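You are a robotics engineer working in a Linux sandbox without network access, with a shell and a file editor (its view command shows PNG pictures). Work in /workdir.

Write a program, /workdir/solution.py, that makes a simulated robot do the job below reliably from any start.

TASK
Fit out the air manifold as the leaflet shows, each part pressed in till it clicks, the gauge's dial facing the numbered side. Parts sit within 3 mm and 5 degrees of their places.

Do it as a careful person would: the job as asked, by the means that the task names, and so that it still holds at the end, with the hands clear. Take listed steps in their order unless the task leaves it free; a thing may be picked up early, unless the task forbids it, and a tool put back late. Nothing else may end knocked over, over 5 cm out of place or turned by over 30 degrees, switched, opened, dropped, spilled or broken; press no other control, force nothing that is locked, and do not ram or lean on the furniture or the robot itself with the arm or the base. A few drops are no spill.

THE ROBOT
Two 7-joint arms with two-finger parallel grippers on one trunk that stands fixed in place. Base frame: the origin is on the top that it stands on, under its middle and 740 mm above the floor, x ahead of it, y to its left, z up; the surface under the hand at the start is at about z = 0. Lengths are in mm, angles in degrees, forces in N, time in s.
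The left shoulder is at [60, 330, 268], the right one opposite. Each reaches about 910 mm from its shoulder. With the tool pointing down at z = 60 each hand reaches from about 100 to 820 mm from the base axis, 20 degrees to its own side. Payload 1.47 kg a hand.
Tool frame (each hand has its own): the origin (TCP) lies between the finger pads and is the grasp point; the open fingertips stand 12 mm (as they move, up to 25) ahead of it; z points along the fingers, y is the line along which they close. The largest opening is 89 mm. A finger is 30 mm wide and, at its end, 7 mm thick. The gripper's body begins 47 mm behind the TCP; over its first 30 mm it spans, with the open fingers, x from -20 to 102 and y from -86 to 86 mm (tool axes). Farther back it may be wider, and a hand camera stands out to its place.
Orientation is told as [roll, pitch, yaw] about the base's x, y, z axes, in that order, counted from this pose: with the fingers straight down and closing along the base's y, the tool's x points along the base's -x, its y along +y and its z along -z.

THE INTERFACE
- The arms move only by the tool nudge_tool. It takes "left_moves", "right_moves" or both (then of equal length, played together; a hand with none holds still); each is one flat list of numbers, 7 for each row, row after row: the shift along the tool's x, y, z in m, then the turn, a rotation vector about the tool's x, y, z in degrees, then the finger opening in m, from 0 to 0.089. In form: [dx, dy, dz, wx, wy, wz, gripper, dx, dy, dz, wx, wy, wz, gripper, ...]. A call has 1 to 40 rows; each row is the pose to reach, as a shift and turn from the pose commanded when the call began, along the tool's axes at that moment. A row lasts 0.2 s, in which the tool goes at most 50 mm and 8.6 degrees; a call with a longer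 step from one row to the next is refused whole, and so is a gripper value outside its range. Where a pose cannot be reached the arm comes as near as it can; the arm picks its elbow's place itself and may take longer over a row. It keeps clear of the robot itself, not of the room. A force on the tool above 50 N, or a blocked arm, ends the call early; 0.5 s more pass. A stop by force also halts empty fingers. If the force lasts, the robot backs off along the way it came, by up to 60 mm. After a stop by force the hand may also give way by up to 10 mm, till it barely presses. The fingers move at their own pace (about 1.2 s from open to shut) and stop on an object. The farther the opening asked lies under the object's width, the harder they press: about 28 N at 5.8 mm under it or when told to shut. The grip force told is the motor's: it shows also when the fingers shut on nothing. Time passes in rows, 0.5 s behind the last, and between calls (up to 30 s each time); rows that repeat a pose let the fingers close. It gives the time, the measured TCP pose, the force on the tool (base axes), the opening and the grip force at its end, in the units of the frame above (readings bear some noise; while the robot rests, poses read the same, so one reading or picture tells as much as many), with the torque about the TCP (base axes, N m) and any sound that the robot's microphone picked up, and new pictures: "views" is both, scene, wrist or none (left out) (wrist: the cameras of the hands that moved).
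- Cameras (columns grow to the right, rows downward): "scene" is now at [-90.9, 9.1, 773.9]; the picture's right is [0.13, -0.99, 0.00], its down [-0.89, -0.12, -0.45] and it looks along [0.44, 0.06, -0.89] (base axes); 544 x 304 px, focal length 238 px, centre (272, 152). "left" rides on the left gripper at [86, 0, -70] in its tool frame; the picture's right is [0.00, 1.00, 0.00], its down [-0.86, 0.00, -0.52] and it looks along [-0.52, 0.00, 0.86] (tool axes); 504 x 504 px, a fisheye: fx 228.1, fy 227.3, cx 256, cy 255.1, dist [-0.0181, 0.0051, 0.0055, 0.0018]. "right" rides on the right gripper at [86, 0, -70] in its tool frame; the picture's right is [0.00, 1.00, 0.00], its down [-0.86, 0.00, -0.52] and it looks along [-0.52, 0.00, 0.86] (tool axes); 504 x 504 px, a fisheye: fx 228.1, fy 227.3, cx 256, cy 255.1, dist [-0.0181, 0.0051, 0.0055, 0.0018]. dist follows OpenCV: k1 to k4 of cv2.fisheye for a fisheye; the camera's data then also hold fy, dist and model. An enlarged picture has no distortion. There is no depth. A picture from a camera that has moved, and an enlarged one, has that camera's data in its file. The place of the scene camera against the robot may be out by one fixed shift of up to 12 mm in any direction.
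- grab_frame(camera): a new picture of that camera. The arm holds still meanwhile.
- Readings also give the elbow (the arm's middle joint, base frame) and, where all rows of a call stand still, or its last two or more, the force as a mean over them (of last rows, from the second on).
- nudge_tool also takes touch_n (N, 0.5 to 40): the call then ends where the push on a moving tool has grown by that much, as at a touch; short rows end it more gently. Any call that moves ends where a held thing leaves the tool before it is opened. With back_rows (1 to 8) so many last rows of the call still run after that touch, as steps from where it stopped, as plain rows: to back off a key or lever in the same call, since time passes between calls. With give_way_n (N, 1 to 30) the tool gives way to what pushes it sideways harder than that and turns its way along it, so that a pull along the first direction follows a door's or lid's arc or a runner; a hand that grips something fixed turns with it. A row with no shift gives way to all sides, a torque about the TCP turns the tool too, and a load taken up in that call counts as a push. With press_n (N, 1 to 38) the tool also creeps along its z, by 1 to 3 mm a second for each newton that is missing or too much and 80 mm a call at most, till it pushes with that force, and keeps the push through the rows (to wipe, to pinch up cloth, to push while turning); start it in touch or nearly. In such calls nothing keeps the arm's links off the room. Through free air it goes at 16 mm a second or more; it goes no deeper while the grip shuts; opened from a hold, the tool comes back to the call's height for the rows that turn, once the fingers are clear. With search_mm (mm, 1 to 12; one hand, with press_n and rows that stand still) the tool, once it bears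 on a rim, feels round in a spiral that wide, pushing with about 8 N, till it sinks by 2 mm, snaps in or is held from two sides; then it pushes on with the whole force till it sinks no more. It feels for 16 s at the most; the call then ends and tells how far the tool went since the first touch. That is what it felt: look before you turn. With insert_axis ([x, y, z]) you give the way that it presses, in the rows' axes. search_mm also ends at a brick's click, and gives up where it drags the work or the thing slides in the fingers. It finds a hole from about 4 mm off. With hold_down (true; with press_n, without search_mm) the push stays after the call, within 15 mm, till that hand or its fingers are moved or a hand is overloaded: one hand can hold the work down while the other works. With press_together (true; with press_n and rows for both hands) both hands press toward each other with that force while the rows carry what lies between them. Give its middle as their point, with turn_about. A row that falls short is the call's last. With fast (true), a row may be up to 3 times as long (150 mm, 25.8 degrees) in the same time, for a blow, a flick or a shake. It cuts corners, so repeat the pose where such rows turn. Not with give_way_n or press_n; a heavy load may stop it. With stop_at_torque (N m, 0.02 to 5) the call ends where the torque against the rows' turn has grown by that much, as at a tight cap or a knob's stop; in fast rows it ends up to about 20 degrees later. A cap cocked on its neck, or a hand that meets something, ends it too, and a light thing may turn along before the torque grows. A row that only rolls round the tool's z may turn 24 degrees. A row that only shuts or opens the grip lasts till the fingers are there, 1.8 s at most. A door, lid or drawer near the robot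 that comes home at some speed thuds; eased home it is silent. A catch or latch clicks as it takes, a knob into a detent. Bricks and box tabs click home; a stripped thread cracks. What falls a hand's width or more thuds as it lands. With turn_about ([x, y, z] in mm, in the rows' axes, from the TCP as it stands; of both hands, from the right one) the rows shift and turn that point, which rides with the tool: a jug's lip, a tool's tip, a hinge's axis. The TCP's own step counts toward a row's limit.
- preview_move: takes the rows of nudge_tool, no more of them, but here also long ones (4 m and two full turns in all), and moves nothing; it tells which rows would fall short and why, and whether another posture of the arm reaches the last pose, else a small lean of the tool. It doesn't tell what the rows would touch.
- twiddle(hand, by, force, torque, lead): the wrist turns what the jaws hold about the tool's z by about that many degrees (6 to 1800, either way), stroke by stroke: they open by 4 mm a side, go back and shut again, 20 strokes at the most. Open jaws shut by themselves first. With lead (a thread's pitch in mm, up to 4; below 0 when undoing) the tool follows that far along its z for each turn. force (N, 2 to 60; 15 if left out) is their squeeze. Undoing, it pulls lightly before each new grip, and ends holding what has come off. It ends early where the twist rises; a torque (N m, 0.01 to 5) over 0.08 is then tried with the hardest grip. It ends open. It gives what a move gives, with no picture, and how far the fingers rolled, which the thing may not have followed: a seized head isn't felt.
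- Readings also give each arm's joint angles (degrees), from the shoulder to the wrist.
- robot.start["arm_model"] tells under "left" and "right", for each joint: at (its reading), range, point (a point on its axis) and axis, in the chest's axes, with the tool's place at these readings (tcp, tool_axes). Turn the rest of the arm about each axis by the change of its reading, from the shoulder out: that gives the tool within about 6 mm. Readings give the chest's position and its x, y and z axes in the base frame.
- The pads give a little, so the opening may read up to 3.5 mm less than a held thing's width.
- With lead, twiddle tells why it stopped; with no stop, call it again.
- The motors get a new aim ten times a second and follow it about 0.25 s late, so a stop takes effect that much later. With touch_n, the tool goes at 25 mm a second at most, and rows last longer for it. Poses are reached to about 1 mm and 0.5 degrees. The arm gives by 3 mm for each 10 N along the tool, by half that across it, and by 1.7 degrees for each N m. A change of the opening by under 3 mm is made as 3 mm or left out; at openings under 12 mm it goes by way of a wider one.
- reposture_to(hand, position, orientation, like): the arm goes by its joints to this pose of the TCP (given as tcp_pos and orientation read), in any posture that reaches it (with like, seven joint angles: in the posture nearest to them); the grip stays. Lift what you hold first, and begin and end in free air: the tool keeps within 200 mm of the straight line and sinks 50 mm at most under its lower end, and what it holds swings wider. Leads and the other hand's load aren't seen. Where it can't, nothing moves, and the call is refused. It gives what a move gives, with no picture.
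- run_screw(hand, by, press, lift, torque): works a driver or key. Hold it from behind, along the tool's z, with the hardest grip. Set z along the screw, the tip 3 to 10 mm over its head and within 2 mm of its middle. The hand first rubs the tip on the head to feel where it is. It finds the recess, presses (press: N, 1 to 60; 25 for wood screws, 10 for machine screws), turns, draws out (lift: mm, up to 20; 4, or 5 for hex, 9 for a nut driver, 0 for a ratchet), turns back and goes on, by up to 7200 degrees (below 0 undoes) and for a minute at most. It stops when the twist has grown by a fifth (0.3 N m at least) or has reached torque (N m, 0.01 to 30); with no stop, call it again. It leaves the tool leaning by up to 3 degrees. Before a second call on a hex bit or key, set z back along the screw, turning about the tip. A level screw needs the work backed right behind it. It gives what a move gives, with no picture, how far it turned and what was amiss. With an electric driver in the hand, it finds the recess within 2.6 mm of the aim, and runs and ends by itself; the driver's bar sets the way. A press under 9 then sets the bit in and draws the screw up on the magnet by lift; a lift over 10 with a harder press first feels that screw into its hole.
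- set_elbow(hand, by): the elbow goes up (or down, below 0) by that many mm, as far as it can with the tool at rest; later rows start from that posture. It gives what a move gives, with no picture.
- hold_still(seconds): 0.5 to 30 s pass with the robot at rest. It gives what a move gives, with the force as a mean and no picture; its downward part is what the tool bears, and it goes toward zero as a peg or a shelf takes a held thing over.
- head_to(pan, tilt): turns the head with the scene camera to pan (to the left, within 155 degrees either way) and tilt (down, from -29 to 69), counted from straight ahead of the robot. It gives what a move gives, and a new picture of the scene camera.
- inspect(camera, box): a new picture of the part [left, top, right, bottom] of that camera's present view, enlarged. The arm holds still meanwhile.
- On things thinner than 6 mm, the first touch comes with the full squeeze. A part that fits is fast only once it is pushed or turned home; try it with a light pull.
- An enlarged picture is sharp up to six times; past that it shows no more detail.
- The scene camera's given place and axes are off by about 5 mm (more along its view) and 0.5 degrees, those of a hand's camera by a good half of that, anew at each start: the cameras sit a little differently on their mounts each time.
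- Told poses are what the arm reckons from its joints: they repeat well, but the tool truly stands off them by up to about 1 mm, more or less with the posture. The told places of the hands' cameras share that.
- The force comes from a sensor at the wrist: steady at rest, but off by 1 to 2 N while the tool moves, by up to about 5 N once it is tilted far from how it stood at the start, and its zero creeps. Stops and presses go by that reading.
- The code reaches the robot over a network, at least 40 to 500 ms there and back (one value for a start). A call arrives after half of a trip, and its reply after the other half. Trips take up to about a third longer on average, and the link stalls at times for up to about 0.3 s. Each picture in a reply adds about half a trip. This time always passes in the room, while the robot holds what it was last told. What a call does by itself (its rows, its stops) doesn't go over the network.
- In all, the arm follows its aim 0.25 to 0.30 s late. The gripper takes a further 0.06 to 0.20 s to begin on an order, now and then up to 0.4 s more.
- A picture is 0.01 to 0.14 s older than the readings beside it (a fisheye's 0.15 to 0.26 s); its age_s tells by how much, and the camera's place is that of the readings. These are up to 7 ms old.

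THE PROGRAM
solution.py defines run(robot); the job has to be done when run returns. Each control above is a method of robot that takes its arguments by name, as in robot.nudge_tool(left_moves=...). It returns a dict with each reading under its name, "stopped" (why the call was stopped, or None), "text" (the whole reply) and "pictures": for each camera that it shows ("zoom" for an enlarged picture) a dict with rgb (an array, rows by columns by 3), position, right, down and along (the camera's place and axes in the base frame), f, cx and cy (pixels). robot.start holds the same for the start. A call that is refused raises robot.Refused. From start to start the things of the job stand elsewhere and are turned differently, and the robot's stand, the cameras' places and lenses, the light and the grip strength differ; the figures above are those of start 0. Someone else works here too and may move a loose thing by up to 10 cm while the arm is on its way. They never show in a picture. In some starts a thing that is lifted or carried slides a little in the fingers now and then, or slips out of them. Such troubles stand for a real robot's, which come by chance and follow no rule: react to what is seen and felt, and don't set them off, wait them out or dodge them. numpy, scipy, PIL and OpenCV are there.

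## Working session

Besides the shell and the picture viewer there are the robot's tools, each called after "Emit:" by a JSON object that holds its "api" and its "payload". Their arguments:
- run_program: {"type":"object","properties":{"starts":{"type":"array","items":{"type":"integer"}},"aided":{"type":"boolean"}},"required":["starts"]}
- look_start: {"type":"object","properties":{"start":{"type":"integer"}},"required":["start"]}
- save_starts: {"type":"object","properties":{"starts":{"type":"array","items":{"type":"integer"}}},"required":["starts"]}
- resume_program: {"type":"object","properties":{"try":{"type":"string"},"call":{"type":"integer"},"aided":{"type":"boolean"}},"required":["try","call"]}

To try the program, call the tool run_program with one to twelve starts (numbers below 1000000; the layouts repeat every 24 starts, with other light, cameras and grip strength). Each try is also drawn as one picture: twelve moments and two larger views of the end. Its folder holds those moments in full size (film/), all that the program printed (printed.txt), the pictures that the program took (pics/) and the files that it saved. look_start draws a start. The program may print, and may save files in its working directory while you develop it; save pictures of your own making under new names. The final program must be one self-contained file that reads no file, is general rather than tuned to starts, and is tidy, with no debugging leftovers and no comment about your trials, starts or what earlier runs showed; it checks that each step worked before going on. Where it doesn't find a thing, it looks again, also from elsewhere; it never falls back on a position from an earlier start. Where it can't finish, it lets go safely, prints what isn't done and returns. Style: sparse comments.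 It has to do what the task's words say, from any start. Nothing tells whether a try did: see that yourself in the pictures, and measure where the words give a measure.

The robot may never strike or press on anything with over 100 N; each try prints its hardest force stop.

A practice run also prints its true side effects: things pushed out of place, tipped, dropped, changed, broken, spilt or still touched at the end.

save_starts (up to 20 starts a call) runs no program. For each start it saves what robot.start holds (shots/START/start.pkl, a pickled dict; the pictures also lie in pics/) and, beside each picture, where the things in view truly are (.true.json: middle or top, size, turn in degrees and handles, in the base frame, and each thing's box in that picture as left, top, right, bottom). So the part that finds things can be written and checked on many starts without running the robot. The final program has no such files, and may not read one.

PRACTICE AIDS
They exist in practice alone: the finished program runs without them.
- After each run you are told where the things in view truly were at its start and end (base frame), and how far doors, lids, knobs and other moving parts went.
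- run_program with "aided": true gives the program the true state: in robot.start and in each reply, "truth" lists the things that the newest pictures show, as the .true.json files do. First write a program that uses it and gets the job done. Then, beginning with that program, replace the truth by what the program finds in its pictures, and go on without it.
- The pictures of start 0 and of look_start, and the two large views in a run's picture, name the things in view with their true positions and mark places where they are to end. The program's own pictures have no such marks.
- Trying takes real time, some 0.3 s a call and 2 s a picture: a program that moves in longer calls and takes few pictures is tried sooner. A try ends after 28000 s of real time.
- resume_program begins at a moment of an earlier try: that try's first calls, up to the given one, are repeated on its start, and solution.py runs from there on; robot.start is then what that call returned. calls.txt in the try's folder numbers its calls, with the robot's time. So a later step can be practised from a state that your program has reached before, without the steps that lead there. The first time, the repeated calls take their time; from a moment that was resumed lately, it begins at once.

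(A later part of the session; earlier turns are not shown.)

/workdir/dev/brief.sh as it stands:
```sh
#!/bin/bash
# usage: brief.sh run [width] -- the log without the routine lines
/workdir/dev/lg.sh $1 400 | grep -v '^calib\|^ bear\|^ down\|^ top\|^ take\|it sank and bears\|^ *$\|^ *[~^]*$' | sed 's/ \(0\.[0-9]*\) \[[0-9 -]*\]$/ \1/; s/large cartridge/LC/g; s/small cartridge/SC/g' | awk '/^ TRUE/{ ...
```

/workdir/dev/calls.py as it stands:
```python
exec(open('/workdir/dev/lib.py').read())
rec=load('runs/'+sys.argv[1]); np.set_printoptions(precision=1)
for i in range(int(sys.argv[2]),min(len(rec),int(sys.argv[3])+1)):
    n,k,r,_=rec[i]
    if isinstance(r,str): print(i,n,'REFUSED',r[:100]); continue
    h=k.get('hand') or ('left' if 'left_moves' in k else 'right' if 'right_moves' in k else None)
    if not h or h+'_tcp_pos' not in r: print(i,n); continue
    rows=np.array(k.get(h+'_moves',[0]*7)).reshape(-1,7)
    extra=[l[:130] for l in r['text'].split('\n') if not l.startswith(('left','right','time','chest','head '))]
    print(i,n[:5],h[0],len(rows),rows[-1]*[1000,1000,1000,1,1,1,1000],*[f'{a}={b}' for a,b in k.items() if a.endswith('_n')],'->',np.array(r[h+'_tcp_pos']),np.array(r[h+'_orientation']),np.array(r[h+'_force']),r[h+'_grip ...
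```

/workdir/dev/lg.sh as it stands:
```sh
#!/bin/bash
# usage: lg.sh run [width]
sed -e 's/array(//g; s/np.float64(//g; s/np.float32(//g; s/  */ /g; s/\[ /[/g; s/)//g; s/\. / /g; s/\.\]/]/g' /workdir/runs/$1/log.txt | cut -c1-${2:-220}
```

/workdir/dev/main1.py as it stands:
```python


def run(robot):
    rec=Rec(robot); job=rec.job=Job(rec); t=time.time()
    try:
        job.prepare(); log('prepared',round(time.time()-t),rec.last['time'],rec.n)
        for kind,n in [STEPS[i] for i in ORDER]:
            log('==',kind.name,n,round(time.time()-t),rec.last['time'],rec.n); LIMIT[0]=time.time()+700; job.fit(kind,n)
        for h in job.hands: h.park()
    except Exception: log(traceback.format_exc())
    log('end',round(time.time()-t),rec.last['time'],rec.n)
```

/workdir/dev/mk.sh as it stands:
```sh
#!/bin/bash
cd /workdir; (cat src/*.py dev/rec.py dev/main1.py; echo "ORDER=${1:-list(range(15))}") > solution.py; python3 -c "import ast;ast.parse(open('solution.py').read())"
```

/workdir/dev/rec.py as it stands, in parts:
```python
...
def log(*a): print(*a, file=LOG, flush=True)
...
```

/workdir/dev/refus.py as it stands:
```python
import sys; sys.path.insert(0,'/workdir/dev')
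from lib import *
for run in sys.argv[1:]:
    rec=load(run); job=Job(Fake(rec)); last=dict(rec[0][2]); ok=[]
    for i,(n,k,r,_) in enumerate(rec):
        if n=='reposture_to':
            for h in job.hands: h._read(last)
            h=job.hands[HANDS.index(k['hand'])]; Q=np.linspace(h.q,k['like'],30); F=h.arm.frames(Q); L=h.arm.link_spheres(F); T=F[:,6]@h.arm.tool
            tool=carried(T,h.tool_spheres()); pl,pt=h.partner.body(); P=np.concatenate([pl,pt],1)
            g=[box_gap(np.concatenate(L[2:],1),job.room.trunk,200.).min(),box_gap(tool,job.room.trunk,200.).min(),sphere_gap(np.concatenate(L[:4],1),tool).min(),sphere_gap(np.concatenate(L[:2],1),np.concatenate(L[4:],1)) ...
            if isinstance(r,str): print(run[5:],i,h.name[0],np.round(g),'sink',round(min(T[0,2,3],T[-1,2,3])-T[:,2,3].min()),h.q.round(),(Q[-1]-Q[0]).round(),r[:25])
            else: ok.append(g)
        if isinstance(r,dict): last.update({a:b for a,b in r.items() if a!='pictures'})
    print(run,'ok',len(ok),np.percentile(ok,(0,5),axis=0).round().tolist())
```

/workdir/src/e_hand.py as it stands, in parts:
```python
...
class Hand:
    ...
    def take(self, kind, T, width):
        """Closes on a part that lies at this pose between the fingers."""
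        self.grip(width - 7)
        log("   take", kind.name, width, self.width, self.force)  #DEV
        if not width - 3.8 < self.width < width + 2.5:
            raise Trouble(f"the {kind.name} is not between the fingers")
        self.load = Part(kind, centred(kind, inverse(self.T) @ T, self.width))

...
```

```bash
cd /workdir; for s in 2 5; do dev/brief.sh 029_start$s 150 | grep -v "^survey\|^cards\|posture off"; done
```

```text
prepared 160 156.4 81
== SC 3 160 156.4 81
examine SC [('small', [117.3, 261.9, 11.5], 0.8, 0.76, 0] TRUE[-1.3 0.1 0.5] 0
grasp right move 29.6 33.6 28.9
second [117.1 261.5 11.1] [-0.1 -0.4 -0.4] 0.56 1.5 TRUE[-1.1 0.5 0.9] 0
 third 0.67 TRUE[-1.1 0.7 1 ] 0
in hand SC [-0.5 -0.8 1.3] [-0 -0.3 0.3] 0.79 TRUE[0.5 -0.2 1.4] 0
put SC [174.6 -4.9 36.8] -1.1
examine SC [('small', [162.3, -0.5, 11.5], 0.79, 0.69, 0] TRUE[0.7 -0.5 0.5] 0
grasp right head 6.9 33.6 3.3
second [162.8 -0.5 11.3] [0.5 0 -0.2] 0.55 1.0 TRUE[0.2 -0.5 0.7] 0
 third 0.68 TRUE[0.1 -0.5 0.7] 0
port 3 [0.3 -0.4 -0.1] 0.08 0.85
in hand SC [0.2 0.8 -0.2] [-0.1 -0 -0 ] 0.78 TRUE[0.4 -0.7 -0.1] 0
 rim -0.1
in hand SC [-0 0 0] [-0 -0 0] 0.78
 insert 11.2 of 11.5 [0.4 0.2 11.2]
HOME SC 3 True -0.3 [-1.4 -3.9]
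== orange collet 3 234 228.9 131
examine orange collet [('orang', [197.6, -197.4, 9.3], 0.84, 0.85, 2] TRUE[0.4 -1.6 -0.3] 0
grasp left head 4.3 29.14 1.1
second [197.6 -197.2 9.3] [0.1 0.3 -0.1] 0.59 1.9 TRUE[0.4 -1.8 -0.3] 0
 third 0.71 TRUE[0.3 -2.2 -0.3] 0
port 3 [-1.2 1.5 0.1] -0.2 0.74
in hand orange collet [-1.3 0.4 0.7] [-0 -0.1 0 ] 0.83 TRUE[0.7 -0.6 0.2] 0
 rim -0.0
in hand orange collet [-0 -0 0] [0 -0 -0] 0.83
 insert 5.8 of 6.5 [0.1 -0.4 5.8]
HOME orange collet 3 True 0.0 [-5 3.9]
== gauge 3 289 281.7 167
examine gauge [('gauge', [393 , -58.2, 38.1], 0.81, 0.67, 0, ('gauge', [405 , -73.8, 10.1], 0.34, 0.21, 87] TRUE[-1 -0.8 -1.1] 0
grasp left head 0.0 30.0 -3.1
second [392 -57.8 36.8] [-0.8 0.3 -1.3] 0.58 0.6 TRUE[-0 -1.2 0.2] 0
 third 0.69 TRUE[0.3 -1 0.4] 0
port 3 [0.7 -0.2 0.8] 0.05 0.83
in hand gauge [0.7 -0.4 -0.4] [0.4 -0.2 0.4] 0.72 TRUE[0 -1.9 -0.5] 0
 rim 0.4
in hand gauge [0.1 -0.1 -0.1] [-0 0 0.3] 0.69
 insert 20.2 of 20.5 [-0.1 -0.3 20.2]
HOME gauge 3 True 0.5 [-0.3 -0.5]
end 343 335.3 203

REFUSED 54 reposture_to it found no way there; nothing moved
REFUSED 75 reposture_to it found no way there; nothing moved
REFUSED 77 reposture_to it found no way there; nothing moved
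 excused: <run_path>.Refusal: reposture_to was refused: it found no way there; nothing moved
REFUSED 78 reposture_to it found no way there; nothing moved
prepared 157 155.0 85
== SC 3 157 155.0 85
examine SC [('small', [498.3, 315.1, 11.7], 0.84, 0.72, 1] TRUE[0.7 -0.1 0.3] 0
grasp left head 5.6 33.6 2.1
second [498.2 315.4 11.6] [-0 0.2 -0.1] 0.58 0.4 TRUE[0.8 -0.4 0.4] 0
 third 0.6 TRUE[0.9 -0.7 0.3] 0
TROUBLE the SC is not between the fingers
examine SC [('small', [451.4, 297.2, 11.6], 0.96, 0.78, 0] TRUE[0.6 -0.2 0.4] 0
grasp left head 4.1 33.6 0.6
second [451.5 297 11.5] [0 -0.1 -0.1] 0.74 0.3 TRUE[0.5 -0 0.5] 0
 third 0.81 TRUE[0.5 0 0.5] 0
port 3 [0.5 -0.8 0.2] -0.09 0.84
in hand SC [0.7 0.6 -0.2] [0.2 -0.2 0 ] 0.81 TRUE[0.8 0.8 0.3] 0
 rim -0.1
in hand SC [-0 0 0] [0.1 -0.1 -0 ] 0.82
 insert 11.7 of 11.5 [0 0 11.7]
HOME SC 3 True 0.2 [-3 2.6]
== orange collet 3 220 226.3 132
examine orange collet [('orang', [158.2, -29.7, 8.8], 0.76, 0.86, 2] TRUE[-0.2 -0.3 0.2] 0
grasp left head 0.0 29.14 -3.7
second [158 -29.4 8.4] [-0.1 0.2 -0.4] 0.62 0.8 TRUE[0 -0.6 0.6] 0
 third 0.82 TRUE[0.4 -0.6 0.7] 0
port 3 [-0.4 0.3 0 ] 0.04 0.76
in hand orange collet [0 0.8 -0.5] [0.1 -0.3 -0 ] 0.85 TRUE[0.8 0.7 -0.5] 0
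 rim 0.1
in hand orange collet [-0 -0 -0] [0.1 -0.2 0 ] 0.86
 insert 1.5 of 6.5 [0.2 -0.3 1.6]
 sought [-0.4 0.4 7.9]
HOME orange collet 3 True 0.0 [-3.1 2.3]
== gauge 3 267 268.4 163
examine gauge [('gauge', [402.5, -63.4, 11.2], 0.79, 0.64, 85, ('gauge', [404.6, -103.4, 10.3], 0.42, 0.3, 90] TRUE[-1.5 -0.6 -1.2] 90
grasp left move 25.5 49.2 22.0
second [402.4 -63 9.8] [-0.1 0.4 -1.4] 0.51 82.3 TRUE[-1.4 -1 0.2] 90
 third 0.45 TRUE[-1.3 -0.9 0.3] 90
TROUBLE the gauge is not between the fingers
examine gauge [('gauge', [399.7, -63.2, 11.8], 0.78, 0.76, 86, ('gauge', [385 , -79 , 9.7], 0.33, 0.31, 89] TRUE[0.3 -0.8 -1.8] 90
grasp left stem 16.8 15.0 13.6
second [399.8 -63.3 11.6] [0.2 -0 -0.2] 0.58 86.4 TRUE[0.2 -0.7 -1.6] 90
 third 0.47 TRUE[0.1 -0.3 -1.2] 90
in hand gauge [-0.4 -0 1.3] [-0.3 0.2 0 ] 0.43 TRUE[0.1 -1 -0.4] 90
in hand gauge [-0.3 -0.1 0.3] [0.2 0 -0.4] 0.41 TRUE[0.2 0.4 -0.2] 93
meet [362.9 125.8 169.9] [-0.1 -0.1 -1 ] [-0 1 0] (2.2028262219126535, np.int64(297
taker [0.8 -2.7 0.5] 0.39 TRUE[1.7 -0.6 3.3] 93
 in -0.13980594071201385 [-0.1 0.1 -0.4] [-1.8 -0.7 2.3]
REFUSED 203 reposture_to it found no way there; nothing moved
port 3 [0.4 0.3 0.4] 0.01 0.83
in hand gauge [0.3 -0.5 0.6] [-0.5 -0.2 -0.1] 0.8 TRUE[0.9 -0.5 -0.5] 0
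 rim -0.1
in hand gauge [-0 0 0.1] [-0 -0.1 -0 ] 0.8
 insert 20.7 of 20.5 [0.1 0 20.7]
HOME gauge 3 True 0.2 [0.4 -0.1]
end 377 371.6 232
```

View /workdir/runs/029_start5/film.png

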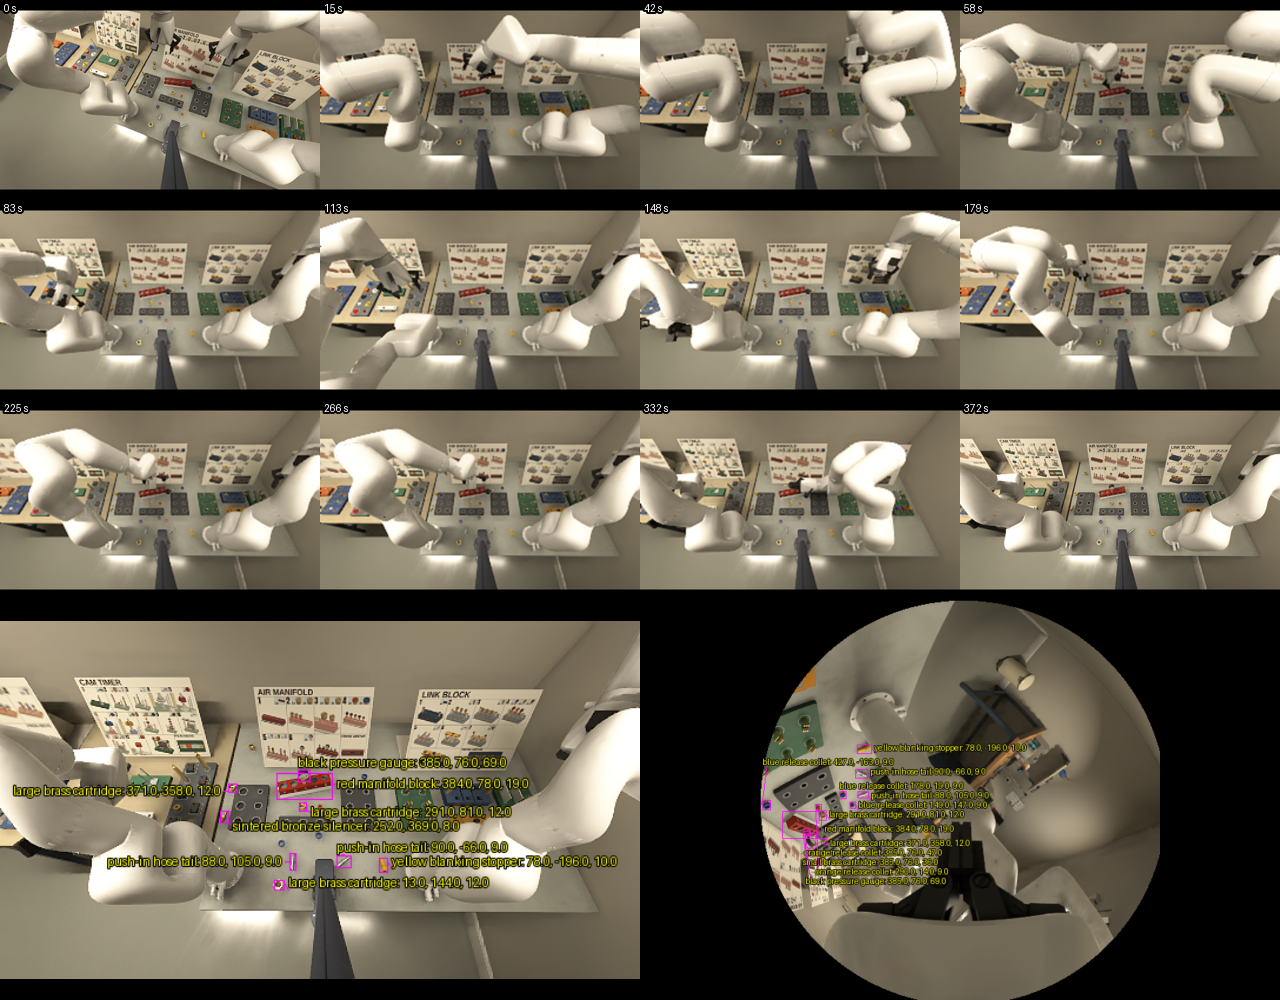

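```bash
cd /workdir && grep -n "take\|down" runs/029_start5/log.txt; python3 dev/calls.py 029_start5 92 100 | sed 's/  */ /g; s/stopped in row.*/touch/'; python3 dev/calls.py 029_start5 168 178 | sed 's/  */ /g; s/stopped in row.*/touch/'; python3 dev/refus.py runs/029_start5 runs/028_start2
```

```text
27:   down -0.19887453745515923 [ 0.4 -0.  -0.2] [-0.1  0.2 -0.1]
28:   take small cartridge 23.6 16.8 [ 0.1  0.  -0.1]
34:   down 0.1245404854041801 [-0.2  0.4  0.1] [ 0.   0.3 -0.3]
35:   take small cartridge 23.6 23.7 [-0.3  0.5  0. ]
50:   down 0.15333186216199052 [ 0.1 -0.4  0.1] [-0.2 -0.1 -0.3]
51:   take orange collet 19.14 19.2 [-0.3  0.  -0.2]
69:   down -0.12771817571971597 [ 0.  -0.4 -0.1] [ 0.  -0.1 -0.4]
70:   take gauge 39.2 42.0 [ 0.2 -0.3  0.4]
76:   down -0.23201226806639724 [ 0.2 -0.1 -0.2] [0.8 0.3 0.1]
77:   take gauge 10 9.6 [0.2 0.3 0.2]
83:taker [ 0.8 -2.7  0.5] 0.39 TRUE[ 1.7 -0.6  3.3] 93
85:   take gauge 20 20.4 [-1.4 -0.6  3. ]
92 inspect
93 nudge l 5 [ 0. 0. 0. 0. -0. -0. 33.6] -> [432.6 318.1 147. ] [ 0.1 15. -179.8] [ 0. -0.2 -0.5] 33.6
94 repos l 1 [0 0 0 0 0 0 0] -> [494.6 316.1 172.2] [ 0. -0.3 164.9] [-0.1 0.3 -0.4] 33.6
95 preview_move
96 nudge l 3 [ 0. 0. 0. -0. -0. 0. 33.6] -> [494.4 316.5 172.2] [ 0. -0.1 165.1] [-0.1 0.3 -0.2] 33.6
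97 inspect
98 nudge l 6 [ -0.2 -0.4 116.7 -0. -0. -0.1 33.6] -> [493.7 317.4 55.5] [ 0. -0.1 165.1] [-0.1 0.1 -0.2] 33.6
99 nudge l 6 [ 0. 0. 16.3 0. 0. 0. 33.6] touch_n=5 -> [494.7 316.7 38.9] [ 0. -0.1 165. ] [-0.1 0.2 -0.1] 33.6
100 nudge l 3 [ 0. 0. 0. 0. 0. 0. 16.6] -> [494.7 316.7 38.9] [ 0. -0.1 165. ] [ 0.1 0. -0.1] 16.8
168 preview_move
169 nudge l 3 [ 0. 0. 0. 0. -0. -0. 49.2] -> [392. -47.4 103.5] [-14. 0. 93.2] [-0.2 -0.2 -0.4] 49.2
170 inspect
171 nudge l 3 [-0.3 10.4 40.6 -0. -0. -0.1 49.2] -> [391.6 -46.3 61.6] [-14. 0. 93.2] [ 0.1 -0.1 -0.5] 49.2
172 nudge l 9 [ 0. 7.1 28.7 0. 0. 0. 49.2] touch_n=5 -> [391.8 -47.2 31.7] [-14. 0. 93.2] [ 0. -0.1 -0.4] 49.2
173 nudge l 3 [ 0. 0. 0. 0. 0. 0. 32.2] -> [391.8 -47.3 32. ] [-14. 0. 93.2] [ 0.2 -0.3 0.4] 42.0
174 nudge l 3 [ 0. 0. 0. 0. 0. 0. 49.] -> [391.7 -46.7 31.8] [-14. 0. 93.2] [ 0.1 -0.3 -0.4] 48.9
175 nudge l 4 [ -0.1 -17.5 -69.4 0. 0. 0.2 49. ] -> [391.9 -46.5 103.1] [-14. 0. 93.2] [ 0. -0.3 -0.4] 48.9
176 repos l 1 [0 0 0 0 0 0 0] -> [369.8 -6.5 144.4] [ 0.1 15.2 120. ] [-0.1 -0.4 -0.1] 48.9
177 inspect
178 nudge l 4 [ 0. 0. 0. -0. -0. -0. 15.] -> [369.9 -6.6 144.4] [ 0. 15.1 119.8] [-0.1 -0.1 -0.2] 14.7
029_start5 54 l [200. 103.  49. 154. 601.] sink 0 [ 56. -25. -66. 134. -22. 115. -63.] [ 22.   9. -60.   4. -22.  41.  45.] it found no way there; no
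029_start5 75 l [200. 113.  49. 154. 578.] sink 0 [ 45. -14. -72. 130. -22. 132. -50.] [ 32.  -3. -54.   8. -22.  25.  32.] it found no way there; no
029_start5 77 l [200. 113.  49. 154. 593.] sink 0 [ 60. -16. -98. 134. -33. 145. -33.] [ 17.  -0. -28.   4. -11.  12.  15.] it found no way there; no
029_start5 78 l [172. 113.  50. 136. 572.] sink 0 [ 60. -16. -98. 134. -33. 145. -33.] [ 15.   8. -34.  14. -18.  11.  40.] it found no way there; no
029_start5 203 l [199.  84.  49. 154. 380.] sink 0 [ 41. -16. -67. 137. -20. 128.  18.] [ 36.  -0. -59.   2. -24.  29. -36.] it found no way there; no
runs/029_start5 ok 72 [[116.0, 52.0, 44.0, 100.0, 56.0], [170.0, 65.0, 49.0, 112.0, 145.0]]
runs/028_start2 ok 604 [[32.0, 19.0, 32.0, 68.0, 33.0], [77.0, 47.0, 34.0, 103.0, 58.0]]
```

```bash
cd /workdir && sed -i 's/if not width - 3.8 < self.width < width + 2.5:/if not width - 3.8 < self.width < 1.1 * width + 1.3:/' src/e_hand.py && dev/mk.sh && grep -c "1.1 \* width" solution.py
```

```text
1
```

Emit:
{"api": "run_program", "payload": {"starts": [3,5,4,6], "aided": true}}

```text
start 3: the program ran to its end; ended at 874 s after 559 calls; force stops 0; side effects: none; picture: runs/030_start3/film.png
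truly, at the start (base frame, mm): red manifold block middle [340.0, 59.0, 19.0], turned 84.0 degrees; large brass cartridge middle [447.0, 306.0, 12.0], turned -146.0 degrees; blue release collet middle [438.0, 251.0, 9.0], turned 123.0 degrees; large brass cartridge middle [124.0, 130.0, 12.0], turned 87.0 degrees; blue release collet middle [236.0, 156.0, 10.0], turned 130.0 degrees; small brass cartridge middle [61.0, 248.0, 12.0], turned -117.0 degrees; orange release collet middle [329.0, 376.0, 9.0], turned 162.0 degrees; large brass cartridge middle [222.0, 360.0, 12.0], turned 87.0 degrees; blue release collet middle [233.0, -246.0, 9.0], turned -51.0 degrees; small brass cartridge middle [468.0, 88.0, 12.0], turned 85.0 degrees; orange release collet middle [144.0, 53.0, 9.0], turned 105.0 degrees; push-in hose tail middle [108.0, -171.0, 9.0], turned -56.0 degrees; push-in hose tail middle [421.0, -58.0, 9.0], turned 153.0 degrees; yellow blanking stopper middle [106.0, -20.0, 10.0], turned 100.0 degrees; sintered bronze silencer middle [160.0, 235.0, 8.0], turned 63.0 degrees; black pressure gauge middle [310.0, -230.0, 10.0], turned -116.0 degrees
truly, at the end (base frame, mm): red manifold block middle [340.0, 59.0, 19.0], turned 84.0 degrees; large brass cartridge middle [332.0, -18.0, 36.0], turned 159.0 degrees; blue release collet middle [332.0, -18.0, 47.0], turned 73.0 degrees; large brass cartridge middle [336.0, 22.0, 36.0], turned 20.0 degrees; blue release collet middle [236.0, 156.0, 10.0], turned 130.0 degrees; small brass cartridge middle [340.0, 61.0, 36.0], turned -47.0 degrees; orange release collet middle [329.0, 376.0, 9.0], turned 162.0 degrees; large brass cartridge middle [345.0, 101.0, 36.0], turned -11.0 degrees; blue release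 collet middle [336.0, 22.0, 47.0], turned 49.0 degrees; small brass cartridge middle [349.0, 141.0, 36.0], turned -12.0 degrees; orange release collet middle [340.0, 61.0, 47.0], turned -141.0 degrees; push-in hose tail middle [108.0, -171.0, 9.0], turned -56.0 degrees; push-in hose tail middle [421.0, -58.0, 9.0], turned 153.0 degrees; yellow blanking stopper middle [106.0, -20.0, 10.0], turned 100.0 degrees; sintered bronze silencer middle [160.0, 235.0, 8.0], turned 63.0 degrees; black pressure gauge middle [310.0, -230.0, 10.0], turned -116.0 degrees

start 5: the program ran to its end; ended at 1095 s after 731 calls; force stops 0; side effects: none; picture: runs/030_start5/film.png
truly, at the start (base frame, mm): red manifold block middle [384.0, 78.0, 19.0], turned -77.0 degrees; large brass cartridge middle [371.0, 358.0, 12.0], turned 128.0 degrees; blue release collet middle [178.0, 19.0, 9.0], turned 11.0 degrees; large brass cartridge middle [291.0, 81.0, 12.0], turned -14.0 degrees; blue release collet middle [149.0, 147.0, 9.0], turned 24.0 degrees; small brass cartridge middle [499.0, 315.0, 12.0], turned 179.0 degrees; orange release collet middle [158.0, -30.0, 9.0], turned 135.0 degrees; large brass cartridge middle [13.0, 144.0, 12.0], turned -50.0 degrees; blue release collet middle [427.0, -163.0, 9.0], turned -145.0 degrees; small brass cartridge middle [452.0, 297.0, 12.0], turned -146.0 degrees; orange release collet middle [290.0, 14.0, 9.0], turned 34.0 degrees; push-in hose tail middle [88.0, 105.0, 9.0], turned 73.0 degrees; push-in hose tail middle [90.0, -66.0, 9.0], turned 11.0 degrees; yellow blanking stopper middle [78.0, -196.0, 10.0], turned 8.0 degrees; sintered bronze silencer middle [252.0, 369.0, 8.0], turned -104.0 degrees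; black pressure gauge middle [401.0, -64.0, 10.0], turned -168.0 degrees
truly, at the end (base frame, mm): red manifold block middle [384.0, 79.0, 19.0], turned -77.0 degrees; large brass cartridge middle [393.0, 38.0, 36.0], turned 110.0 degrees; blue release collet middle [367.0, 155.0, 47.0], turned 129.0 degrees; large brass cartridge middle [376.0, 116.0, 36.0], turned -32.0 degrees; blue release collet middle [393.0, 38.0, 47.0], turned 51.0 degrees; small brass cartridge middle [384.0, 77.0, 36.0], turned 133.0 degrees; orange release collet middle [384.0, 77.0, 47.0], turned 178.0 degrees; large brass cartridge middle [367.0, 155.0, 36.0], turned -97.0 degrees; blue release collet middle [376.0, 116.0, 47.0], turned -146.0 degrees; small brass cartridge middle [402.0, -1.0, 36.0], turned -177.0 degrees; orange release collet middle [402.0, -1.0, 47.0], turned 16.0 degrees; push-in hose tail middle [367.0, 155.0, 58.0], turned 171.0 degrees; push-in hose tail middle [393.0, 38.0, 58.0], turned -179.0 degrees; yellow blanking stopper middle [376.0, 116.0, 53.0], turned -167.0 degrees; sintered bronze silencer middle [402.0, -1.0, 57.0], turned -19.0 degrees; black pressure gauge middle [384.0, 77.0, 69.0], turned -77.0 degrees

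start 4: the program ran to its end; ended at 1562 s after 844 calls; force stops 0; side effects: none; picture: runs/030_start4/film.png
truly, at the start (base frame, mm): red manifold block middle [321.0, 66.0, 19.0], turned -92.0 degrees; large brass cartridge middle [237.0, 372.0, 12.0], turned -33.0 degrees; blue release collet middle [403.0, 42.0, 9.0], turned -59.0 degrees; large brass cartridge middle [499.0, 323.0, 12.0], turned 148.0 degrees; blue release collet middle [88.0, 0.0, 9.0], turned -135.0 degrees; small brass cartridge middle [45.0, 138.0, 12.0], turned 142.0 degrees; orange release collet middle [166.0, -2.0, 9.0], turned 89.0 degrees; large brass cartridge middle [404.0, 119.0, 12.0], turned -169.0 degrees; blue release collet middle [105.0, -133.0, 9.0], turned 44.0 degrees; small brass cartridge middle [195.0, 197.0, 12.0], turned 70.0 degrees; orange release collet middle [414.0, -89.0, 9.0], turned -42.0 degrees; push-in hose tail middle [372.0, -232.0, 9.0], turned 100.0 degrees; push-in hose tail middle [102.0, 64.0, 9.0], turned 106.0 degrees; yellow blanking stopper middle [103.0, -211.0, 10.0], turned -128.0 degrees; sintered bronze silencer middle [411.0, 276.0, 8.0], turned 142.0 degrees; black pressure gauge middle [419.0, -169.0, 10.0], turned -47.0 degrees
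truly, at the end (base frame, mm): red manifold block middle [319.0, 66.0, 19.0], turned -93.0 degrees; large brass cartridge middle [321.0, 104.0, 36.0], turned -96.0 degrees; blue release collet middle [321.0, 104.0, 47.0], turned -106.0 degrees; large brass cartridge middle [323.0, 143.0, 36.0], turned 86.0 degrees; blue release collet middle [323.0, 143.0, 47.0], turned 75.0 degrees; small brass cartridge middle [319.0, 64.0, 36.0], turned 36.0 degrees; orange release collet middle [319.0, 64.0, 47.0], turned 71.0 degrees; large brass cartridge middle [317.0, 24.0, 36.0], turned 125.0 degrees; blue release collet middle [317.0, 24.0, 47.0], turned 146.0 degrees; small brass cartridge middle [316.0, -16.0, 36.0], turned -21.0 degrees; orange release collet middle [316.0, -16.0, 47.0], turned 47.0 degrees; push-in hose tail middle [317.0, 24.0, 58.0], turned 163.0 degrees; push-in hose tail middle [323.0, 143.0, 58.0], turned -166.0 degrees; yellow blanking stopper middle [321.0, 104.0, 53.0], turned 178.0 degrees; sintered bronze silencer middle [316.0, -16.0, 57.0], turned -2.0 degrees; black pressure gauge middle [319.0, 64.0, 69.0], turned -92.0 degrees

start 6: the program ran to its end; ended at 1275 s after 766 calls; force stops 0; side effects: none; picture: runs/030_start6/film.png
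truly, at the start (base frame, mm): red manifold block middle [322.0, 289.0, 19.0], turned -92.0 degrees; large brass cartridge middle [135.0, 560.0, 12.0], turned 36.0 degrees; blue release collet middle [420.0, 241.0, 9.0], turned 126.0 degrees; large brass cartridge middle [336.0, 569.0, 12.0], turned -50.0 degrees; blue release collet middle [113.0, -35.0, 9.0], turned 164.0 degrees; small brass cartridge middle [419.0, 446.0, 12.0], turned 151.0 degrees; orange release collet middle [419.0, 123.0, 9.0], turned -28.0 degrees; large brass cartridge middle [433.0, 549.0, 12.0], turned 30.0 degrees; blue release collet middle [135.0, 151.0, 9.0], turned -123.0 degrees; small brass cartridge middle [405.0, 498.0, 12.0], turned -128.0 degrees; orange release collet middle [164.0, 267.0, 9.0], turned -8.0 degrees; push-in hose tail middle [74.0, 193.0, 9.0], turned 23.0 degrees; push-in hose tail middle [402.0, 348.0, 9.0], turned 166.0 degrees; yellow blanking stopper middle [291.0, 153.0, 10.0], turned -16.0 degrees; sintered bronze silencer middle [60.0, 478.0, 8.0], turned -72.0 degrees; black pressure gauge middle [435.0, 22.0, 10.0], turned -166.0 degrees
truly, at the end (base frame, mm): red manifold block middle [322.0, 288.0, 19.0], turned -92.0 degrees; large brass cartridge middle [320.0, 246.0, 36.0], turned 33.0 degrees; blue release collet middle [325.0, 366.0, 47.0], turned -161.0 degrees; large brass cartridge middle [324.0, 326.0, 36.0], turned -53.0 degrees; blue release collet middle [320.0, 246.0, 47.0], turned -79.0 degrees; small brass cartridge middle [322.0, 286.0, 36.0], turned 148.0 degrees; orange release collet middle [322.0, 286.0, 47.0], turned -45.0 degrees; large brass cartridge middle [325.0, 365.0, 36.0], turned 57.0 degrees; blue release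 collet middle [324.0, 326.0, 47.0], turned -51.0 degrees; small brass cartridge middle [318.0, 206.0, 36.0], turned 139.0 degrees; orange release collet middle [318.0, 206.0, 47.0], turned -145.0 degrees; push-in hose tail middle [325.0, 366.0, 58.0], turned 120.0 degrees; push-in hose tail middle [320.0, 246.0, 58.0], turned 166.0 degrees; yellow blanking stopper middle [324.0, 326.0, 53.0], turned 177.0 degrees; sintered bronze silencer middle [318.0, 206.0, 57.0], turned 87.0 degrees; black pressure gauge middle [322.0, 286.0, 69.0], turned -92.0 degrees
```

```bash
cd /workdir; cat > dev/sum.sh <<'E'
#!/bin/bash
for r in "$@"; do echo "### $r"; awk '/^==/{p=$2" "$3" "$4} /TROUBLE|SOUND|Error|^end|excused/{print NR": ["p"] "$0}' /workdir/runs/$r/log.txt | sed 's/<run_path>.//; s/TROUBLE//' | cut -c1-125; done
E
chmod +x dev/sum.sh; dev/sum.sh 030_start3 030_start4 030_start5 030_start6; dev/brief.sh 030_start3 200 | grep -A25 "== blue collet 4"
```

```text
### 030_start3
18: []    excused: Refusal: reposture_to was refused: it found no way there; nothing moved
43: [large cartridge 2]  the large cartridge is not where it was seen
49: [large cartridge 2]  the large cartridge is not where it was seen
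179: [blue collet 4]  the blue collet has moved
184: [blue collet 4]  the blue collet has moved
189: [blue collet 4]  the blue collet has moved
194: [blue collet 4]  the blue collet has moved
199: [blue collet 4]  the blue collet has moved
204: [blue collet 4]  the blue collet has moved
209: [blue collet 4]  the blue collet has moved
214: [blue collet 4]  the blue collet has moved
219: [blue collet 4]  the blue collet has moved
224: [blue collet 4]  the blue collet has moved
229: [blue collet 4]  the blue collet has moved
234: [blue collet 4]  the blue collet has moved
239: [blue collet 4]  the blue collet has moved
244: [blue collet 4]  the blue collet has moved
249: [blue collet 4]  the blue collet has moved
254: [blue collet 4]  the blue collet has moved
259: [blue collet 4]  the blue collet has moved
264: [blue collet 4]  the blue collet has moved
269: [blue collet 4]  the blue collet has moved
274: [blue collet 4]  the blue collet has moved
291: [blue collet 4] end 1072 873.3 559
### 030_start4
41: [large cartridge 2]  the large cartridge is not between the fingers
45: [large cartridge 2]  the large cartridge is not where it was seen
87: [large cartridge 4]  the large cartridge slipped out of the right hand
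282: [hose tail 4]  the hose tail is not where it was seen
287: [hose tail 4]  the hose tail is not where it was seen
343: [gauge 3 1718]  the gauge has moved
385: [gauge 3 1718] end 2090 1562.0 844
### 030_start5
18: []    excused: Refusal: reposture_to was refused: it found no way there; nothing moved
161: [blue collet 4]    excused: Trouble: the arm did not get where it was sent
290: [silencer 5 1107]  the fingers met something beside the silencer
350: [gauge 3 1239] end 1411 1094.9 731
### 030_start6
24: [large cartridge 1]  the large cartridge is not between the fingers
28: [large cartridge 1]  the large cartridge is not where it was seen
126: [blue collet 1] SOUND 264 heard: pop
137: [blue collet 2]  the blue collet has moved
379: [gauge 3 1518] end 1657 1275.3 766
== blue collet 4 873 708.1 419
examine blue collet [('blue ', [237.6, 156.7, 8.9], 0.81, 0.64, 2] TRUE[-1.6 -0.7 1.1] 15
grasp left head 9.0 33.5 8.5
second [237.4 156.3 8.9] [-0.4 -0.3 -0 ] 0.43 3.7 TRUE[-1.4 -0.3 1.1] 15
 third 0.29 TRUE[-1.2 -0.1 1.2] 15
TROUBLE the blue collet has moved
examine blue collet [('blue ', [237.7, 156.7, 8.9], 0.81, 0.66, 2] TRUE[-1.7 -0.7 1.1] 15
grasp left head 9.5 33.5 8.4
second [237.2 156.4 8.8] [-0.6 -0.1 -0.1] 0.48 4.9 TRUE[-1.2 -0.4 1.2] 15
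 third 0.31 TRUE[-1 -0.3 1.3] 15
TROUBLE the blue collet has moved
examine blue collet [('blue ', [238.2, 155.5, 9.1], 0.8, 0.65, 3] TRUE[-2.2 0.5 0.9] 15
grasp left head 9.0 33.5 7.5
second [238.2 155.9 9.5] [-0.2 0.2 0.3] 0.42 1.9 TRUE[-2.2 0.1 0.5] 15
 third 0.28 TRUE[-2 -0.3 0.5] 15
TROUBLE the blue collet has moved
examine blue collet [('blue ', [237.8, 156 , 9.4], 0.79, 0.66, 3] TRUE[-1.8 0 0.6] 15
grasp left head 6.8 33.5 5.2
second [237.8 156.1 9.6] [-0.2 -0 0.2] 0.48 2.5 TRUE[-1.8 -0.1 0.4] 15
 third 0.32 TRUE[-1.7 -0.2 0.4] 15
TROUBLE the blue collet has moved
examine blue collet [('blue ', [237.8, 156.3, 9.1], 0.81, 0.65, 2] TRUE[-1.8 -0.3 0.9] 15
grasp left head 9.9 33.5 8.7
second [237.7 156.4 9.5] [-0.2 0.1 0.4] 0.46 2.1 TRUE[-1.7 -0.4 0.5] 15
 third 0.29 TRUE[-1.6 -0.5 0.5] 15
TROUBLE the blue collet has moved
```

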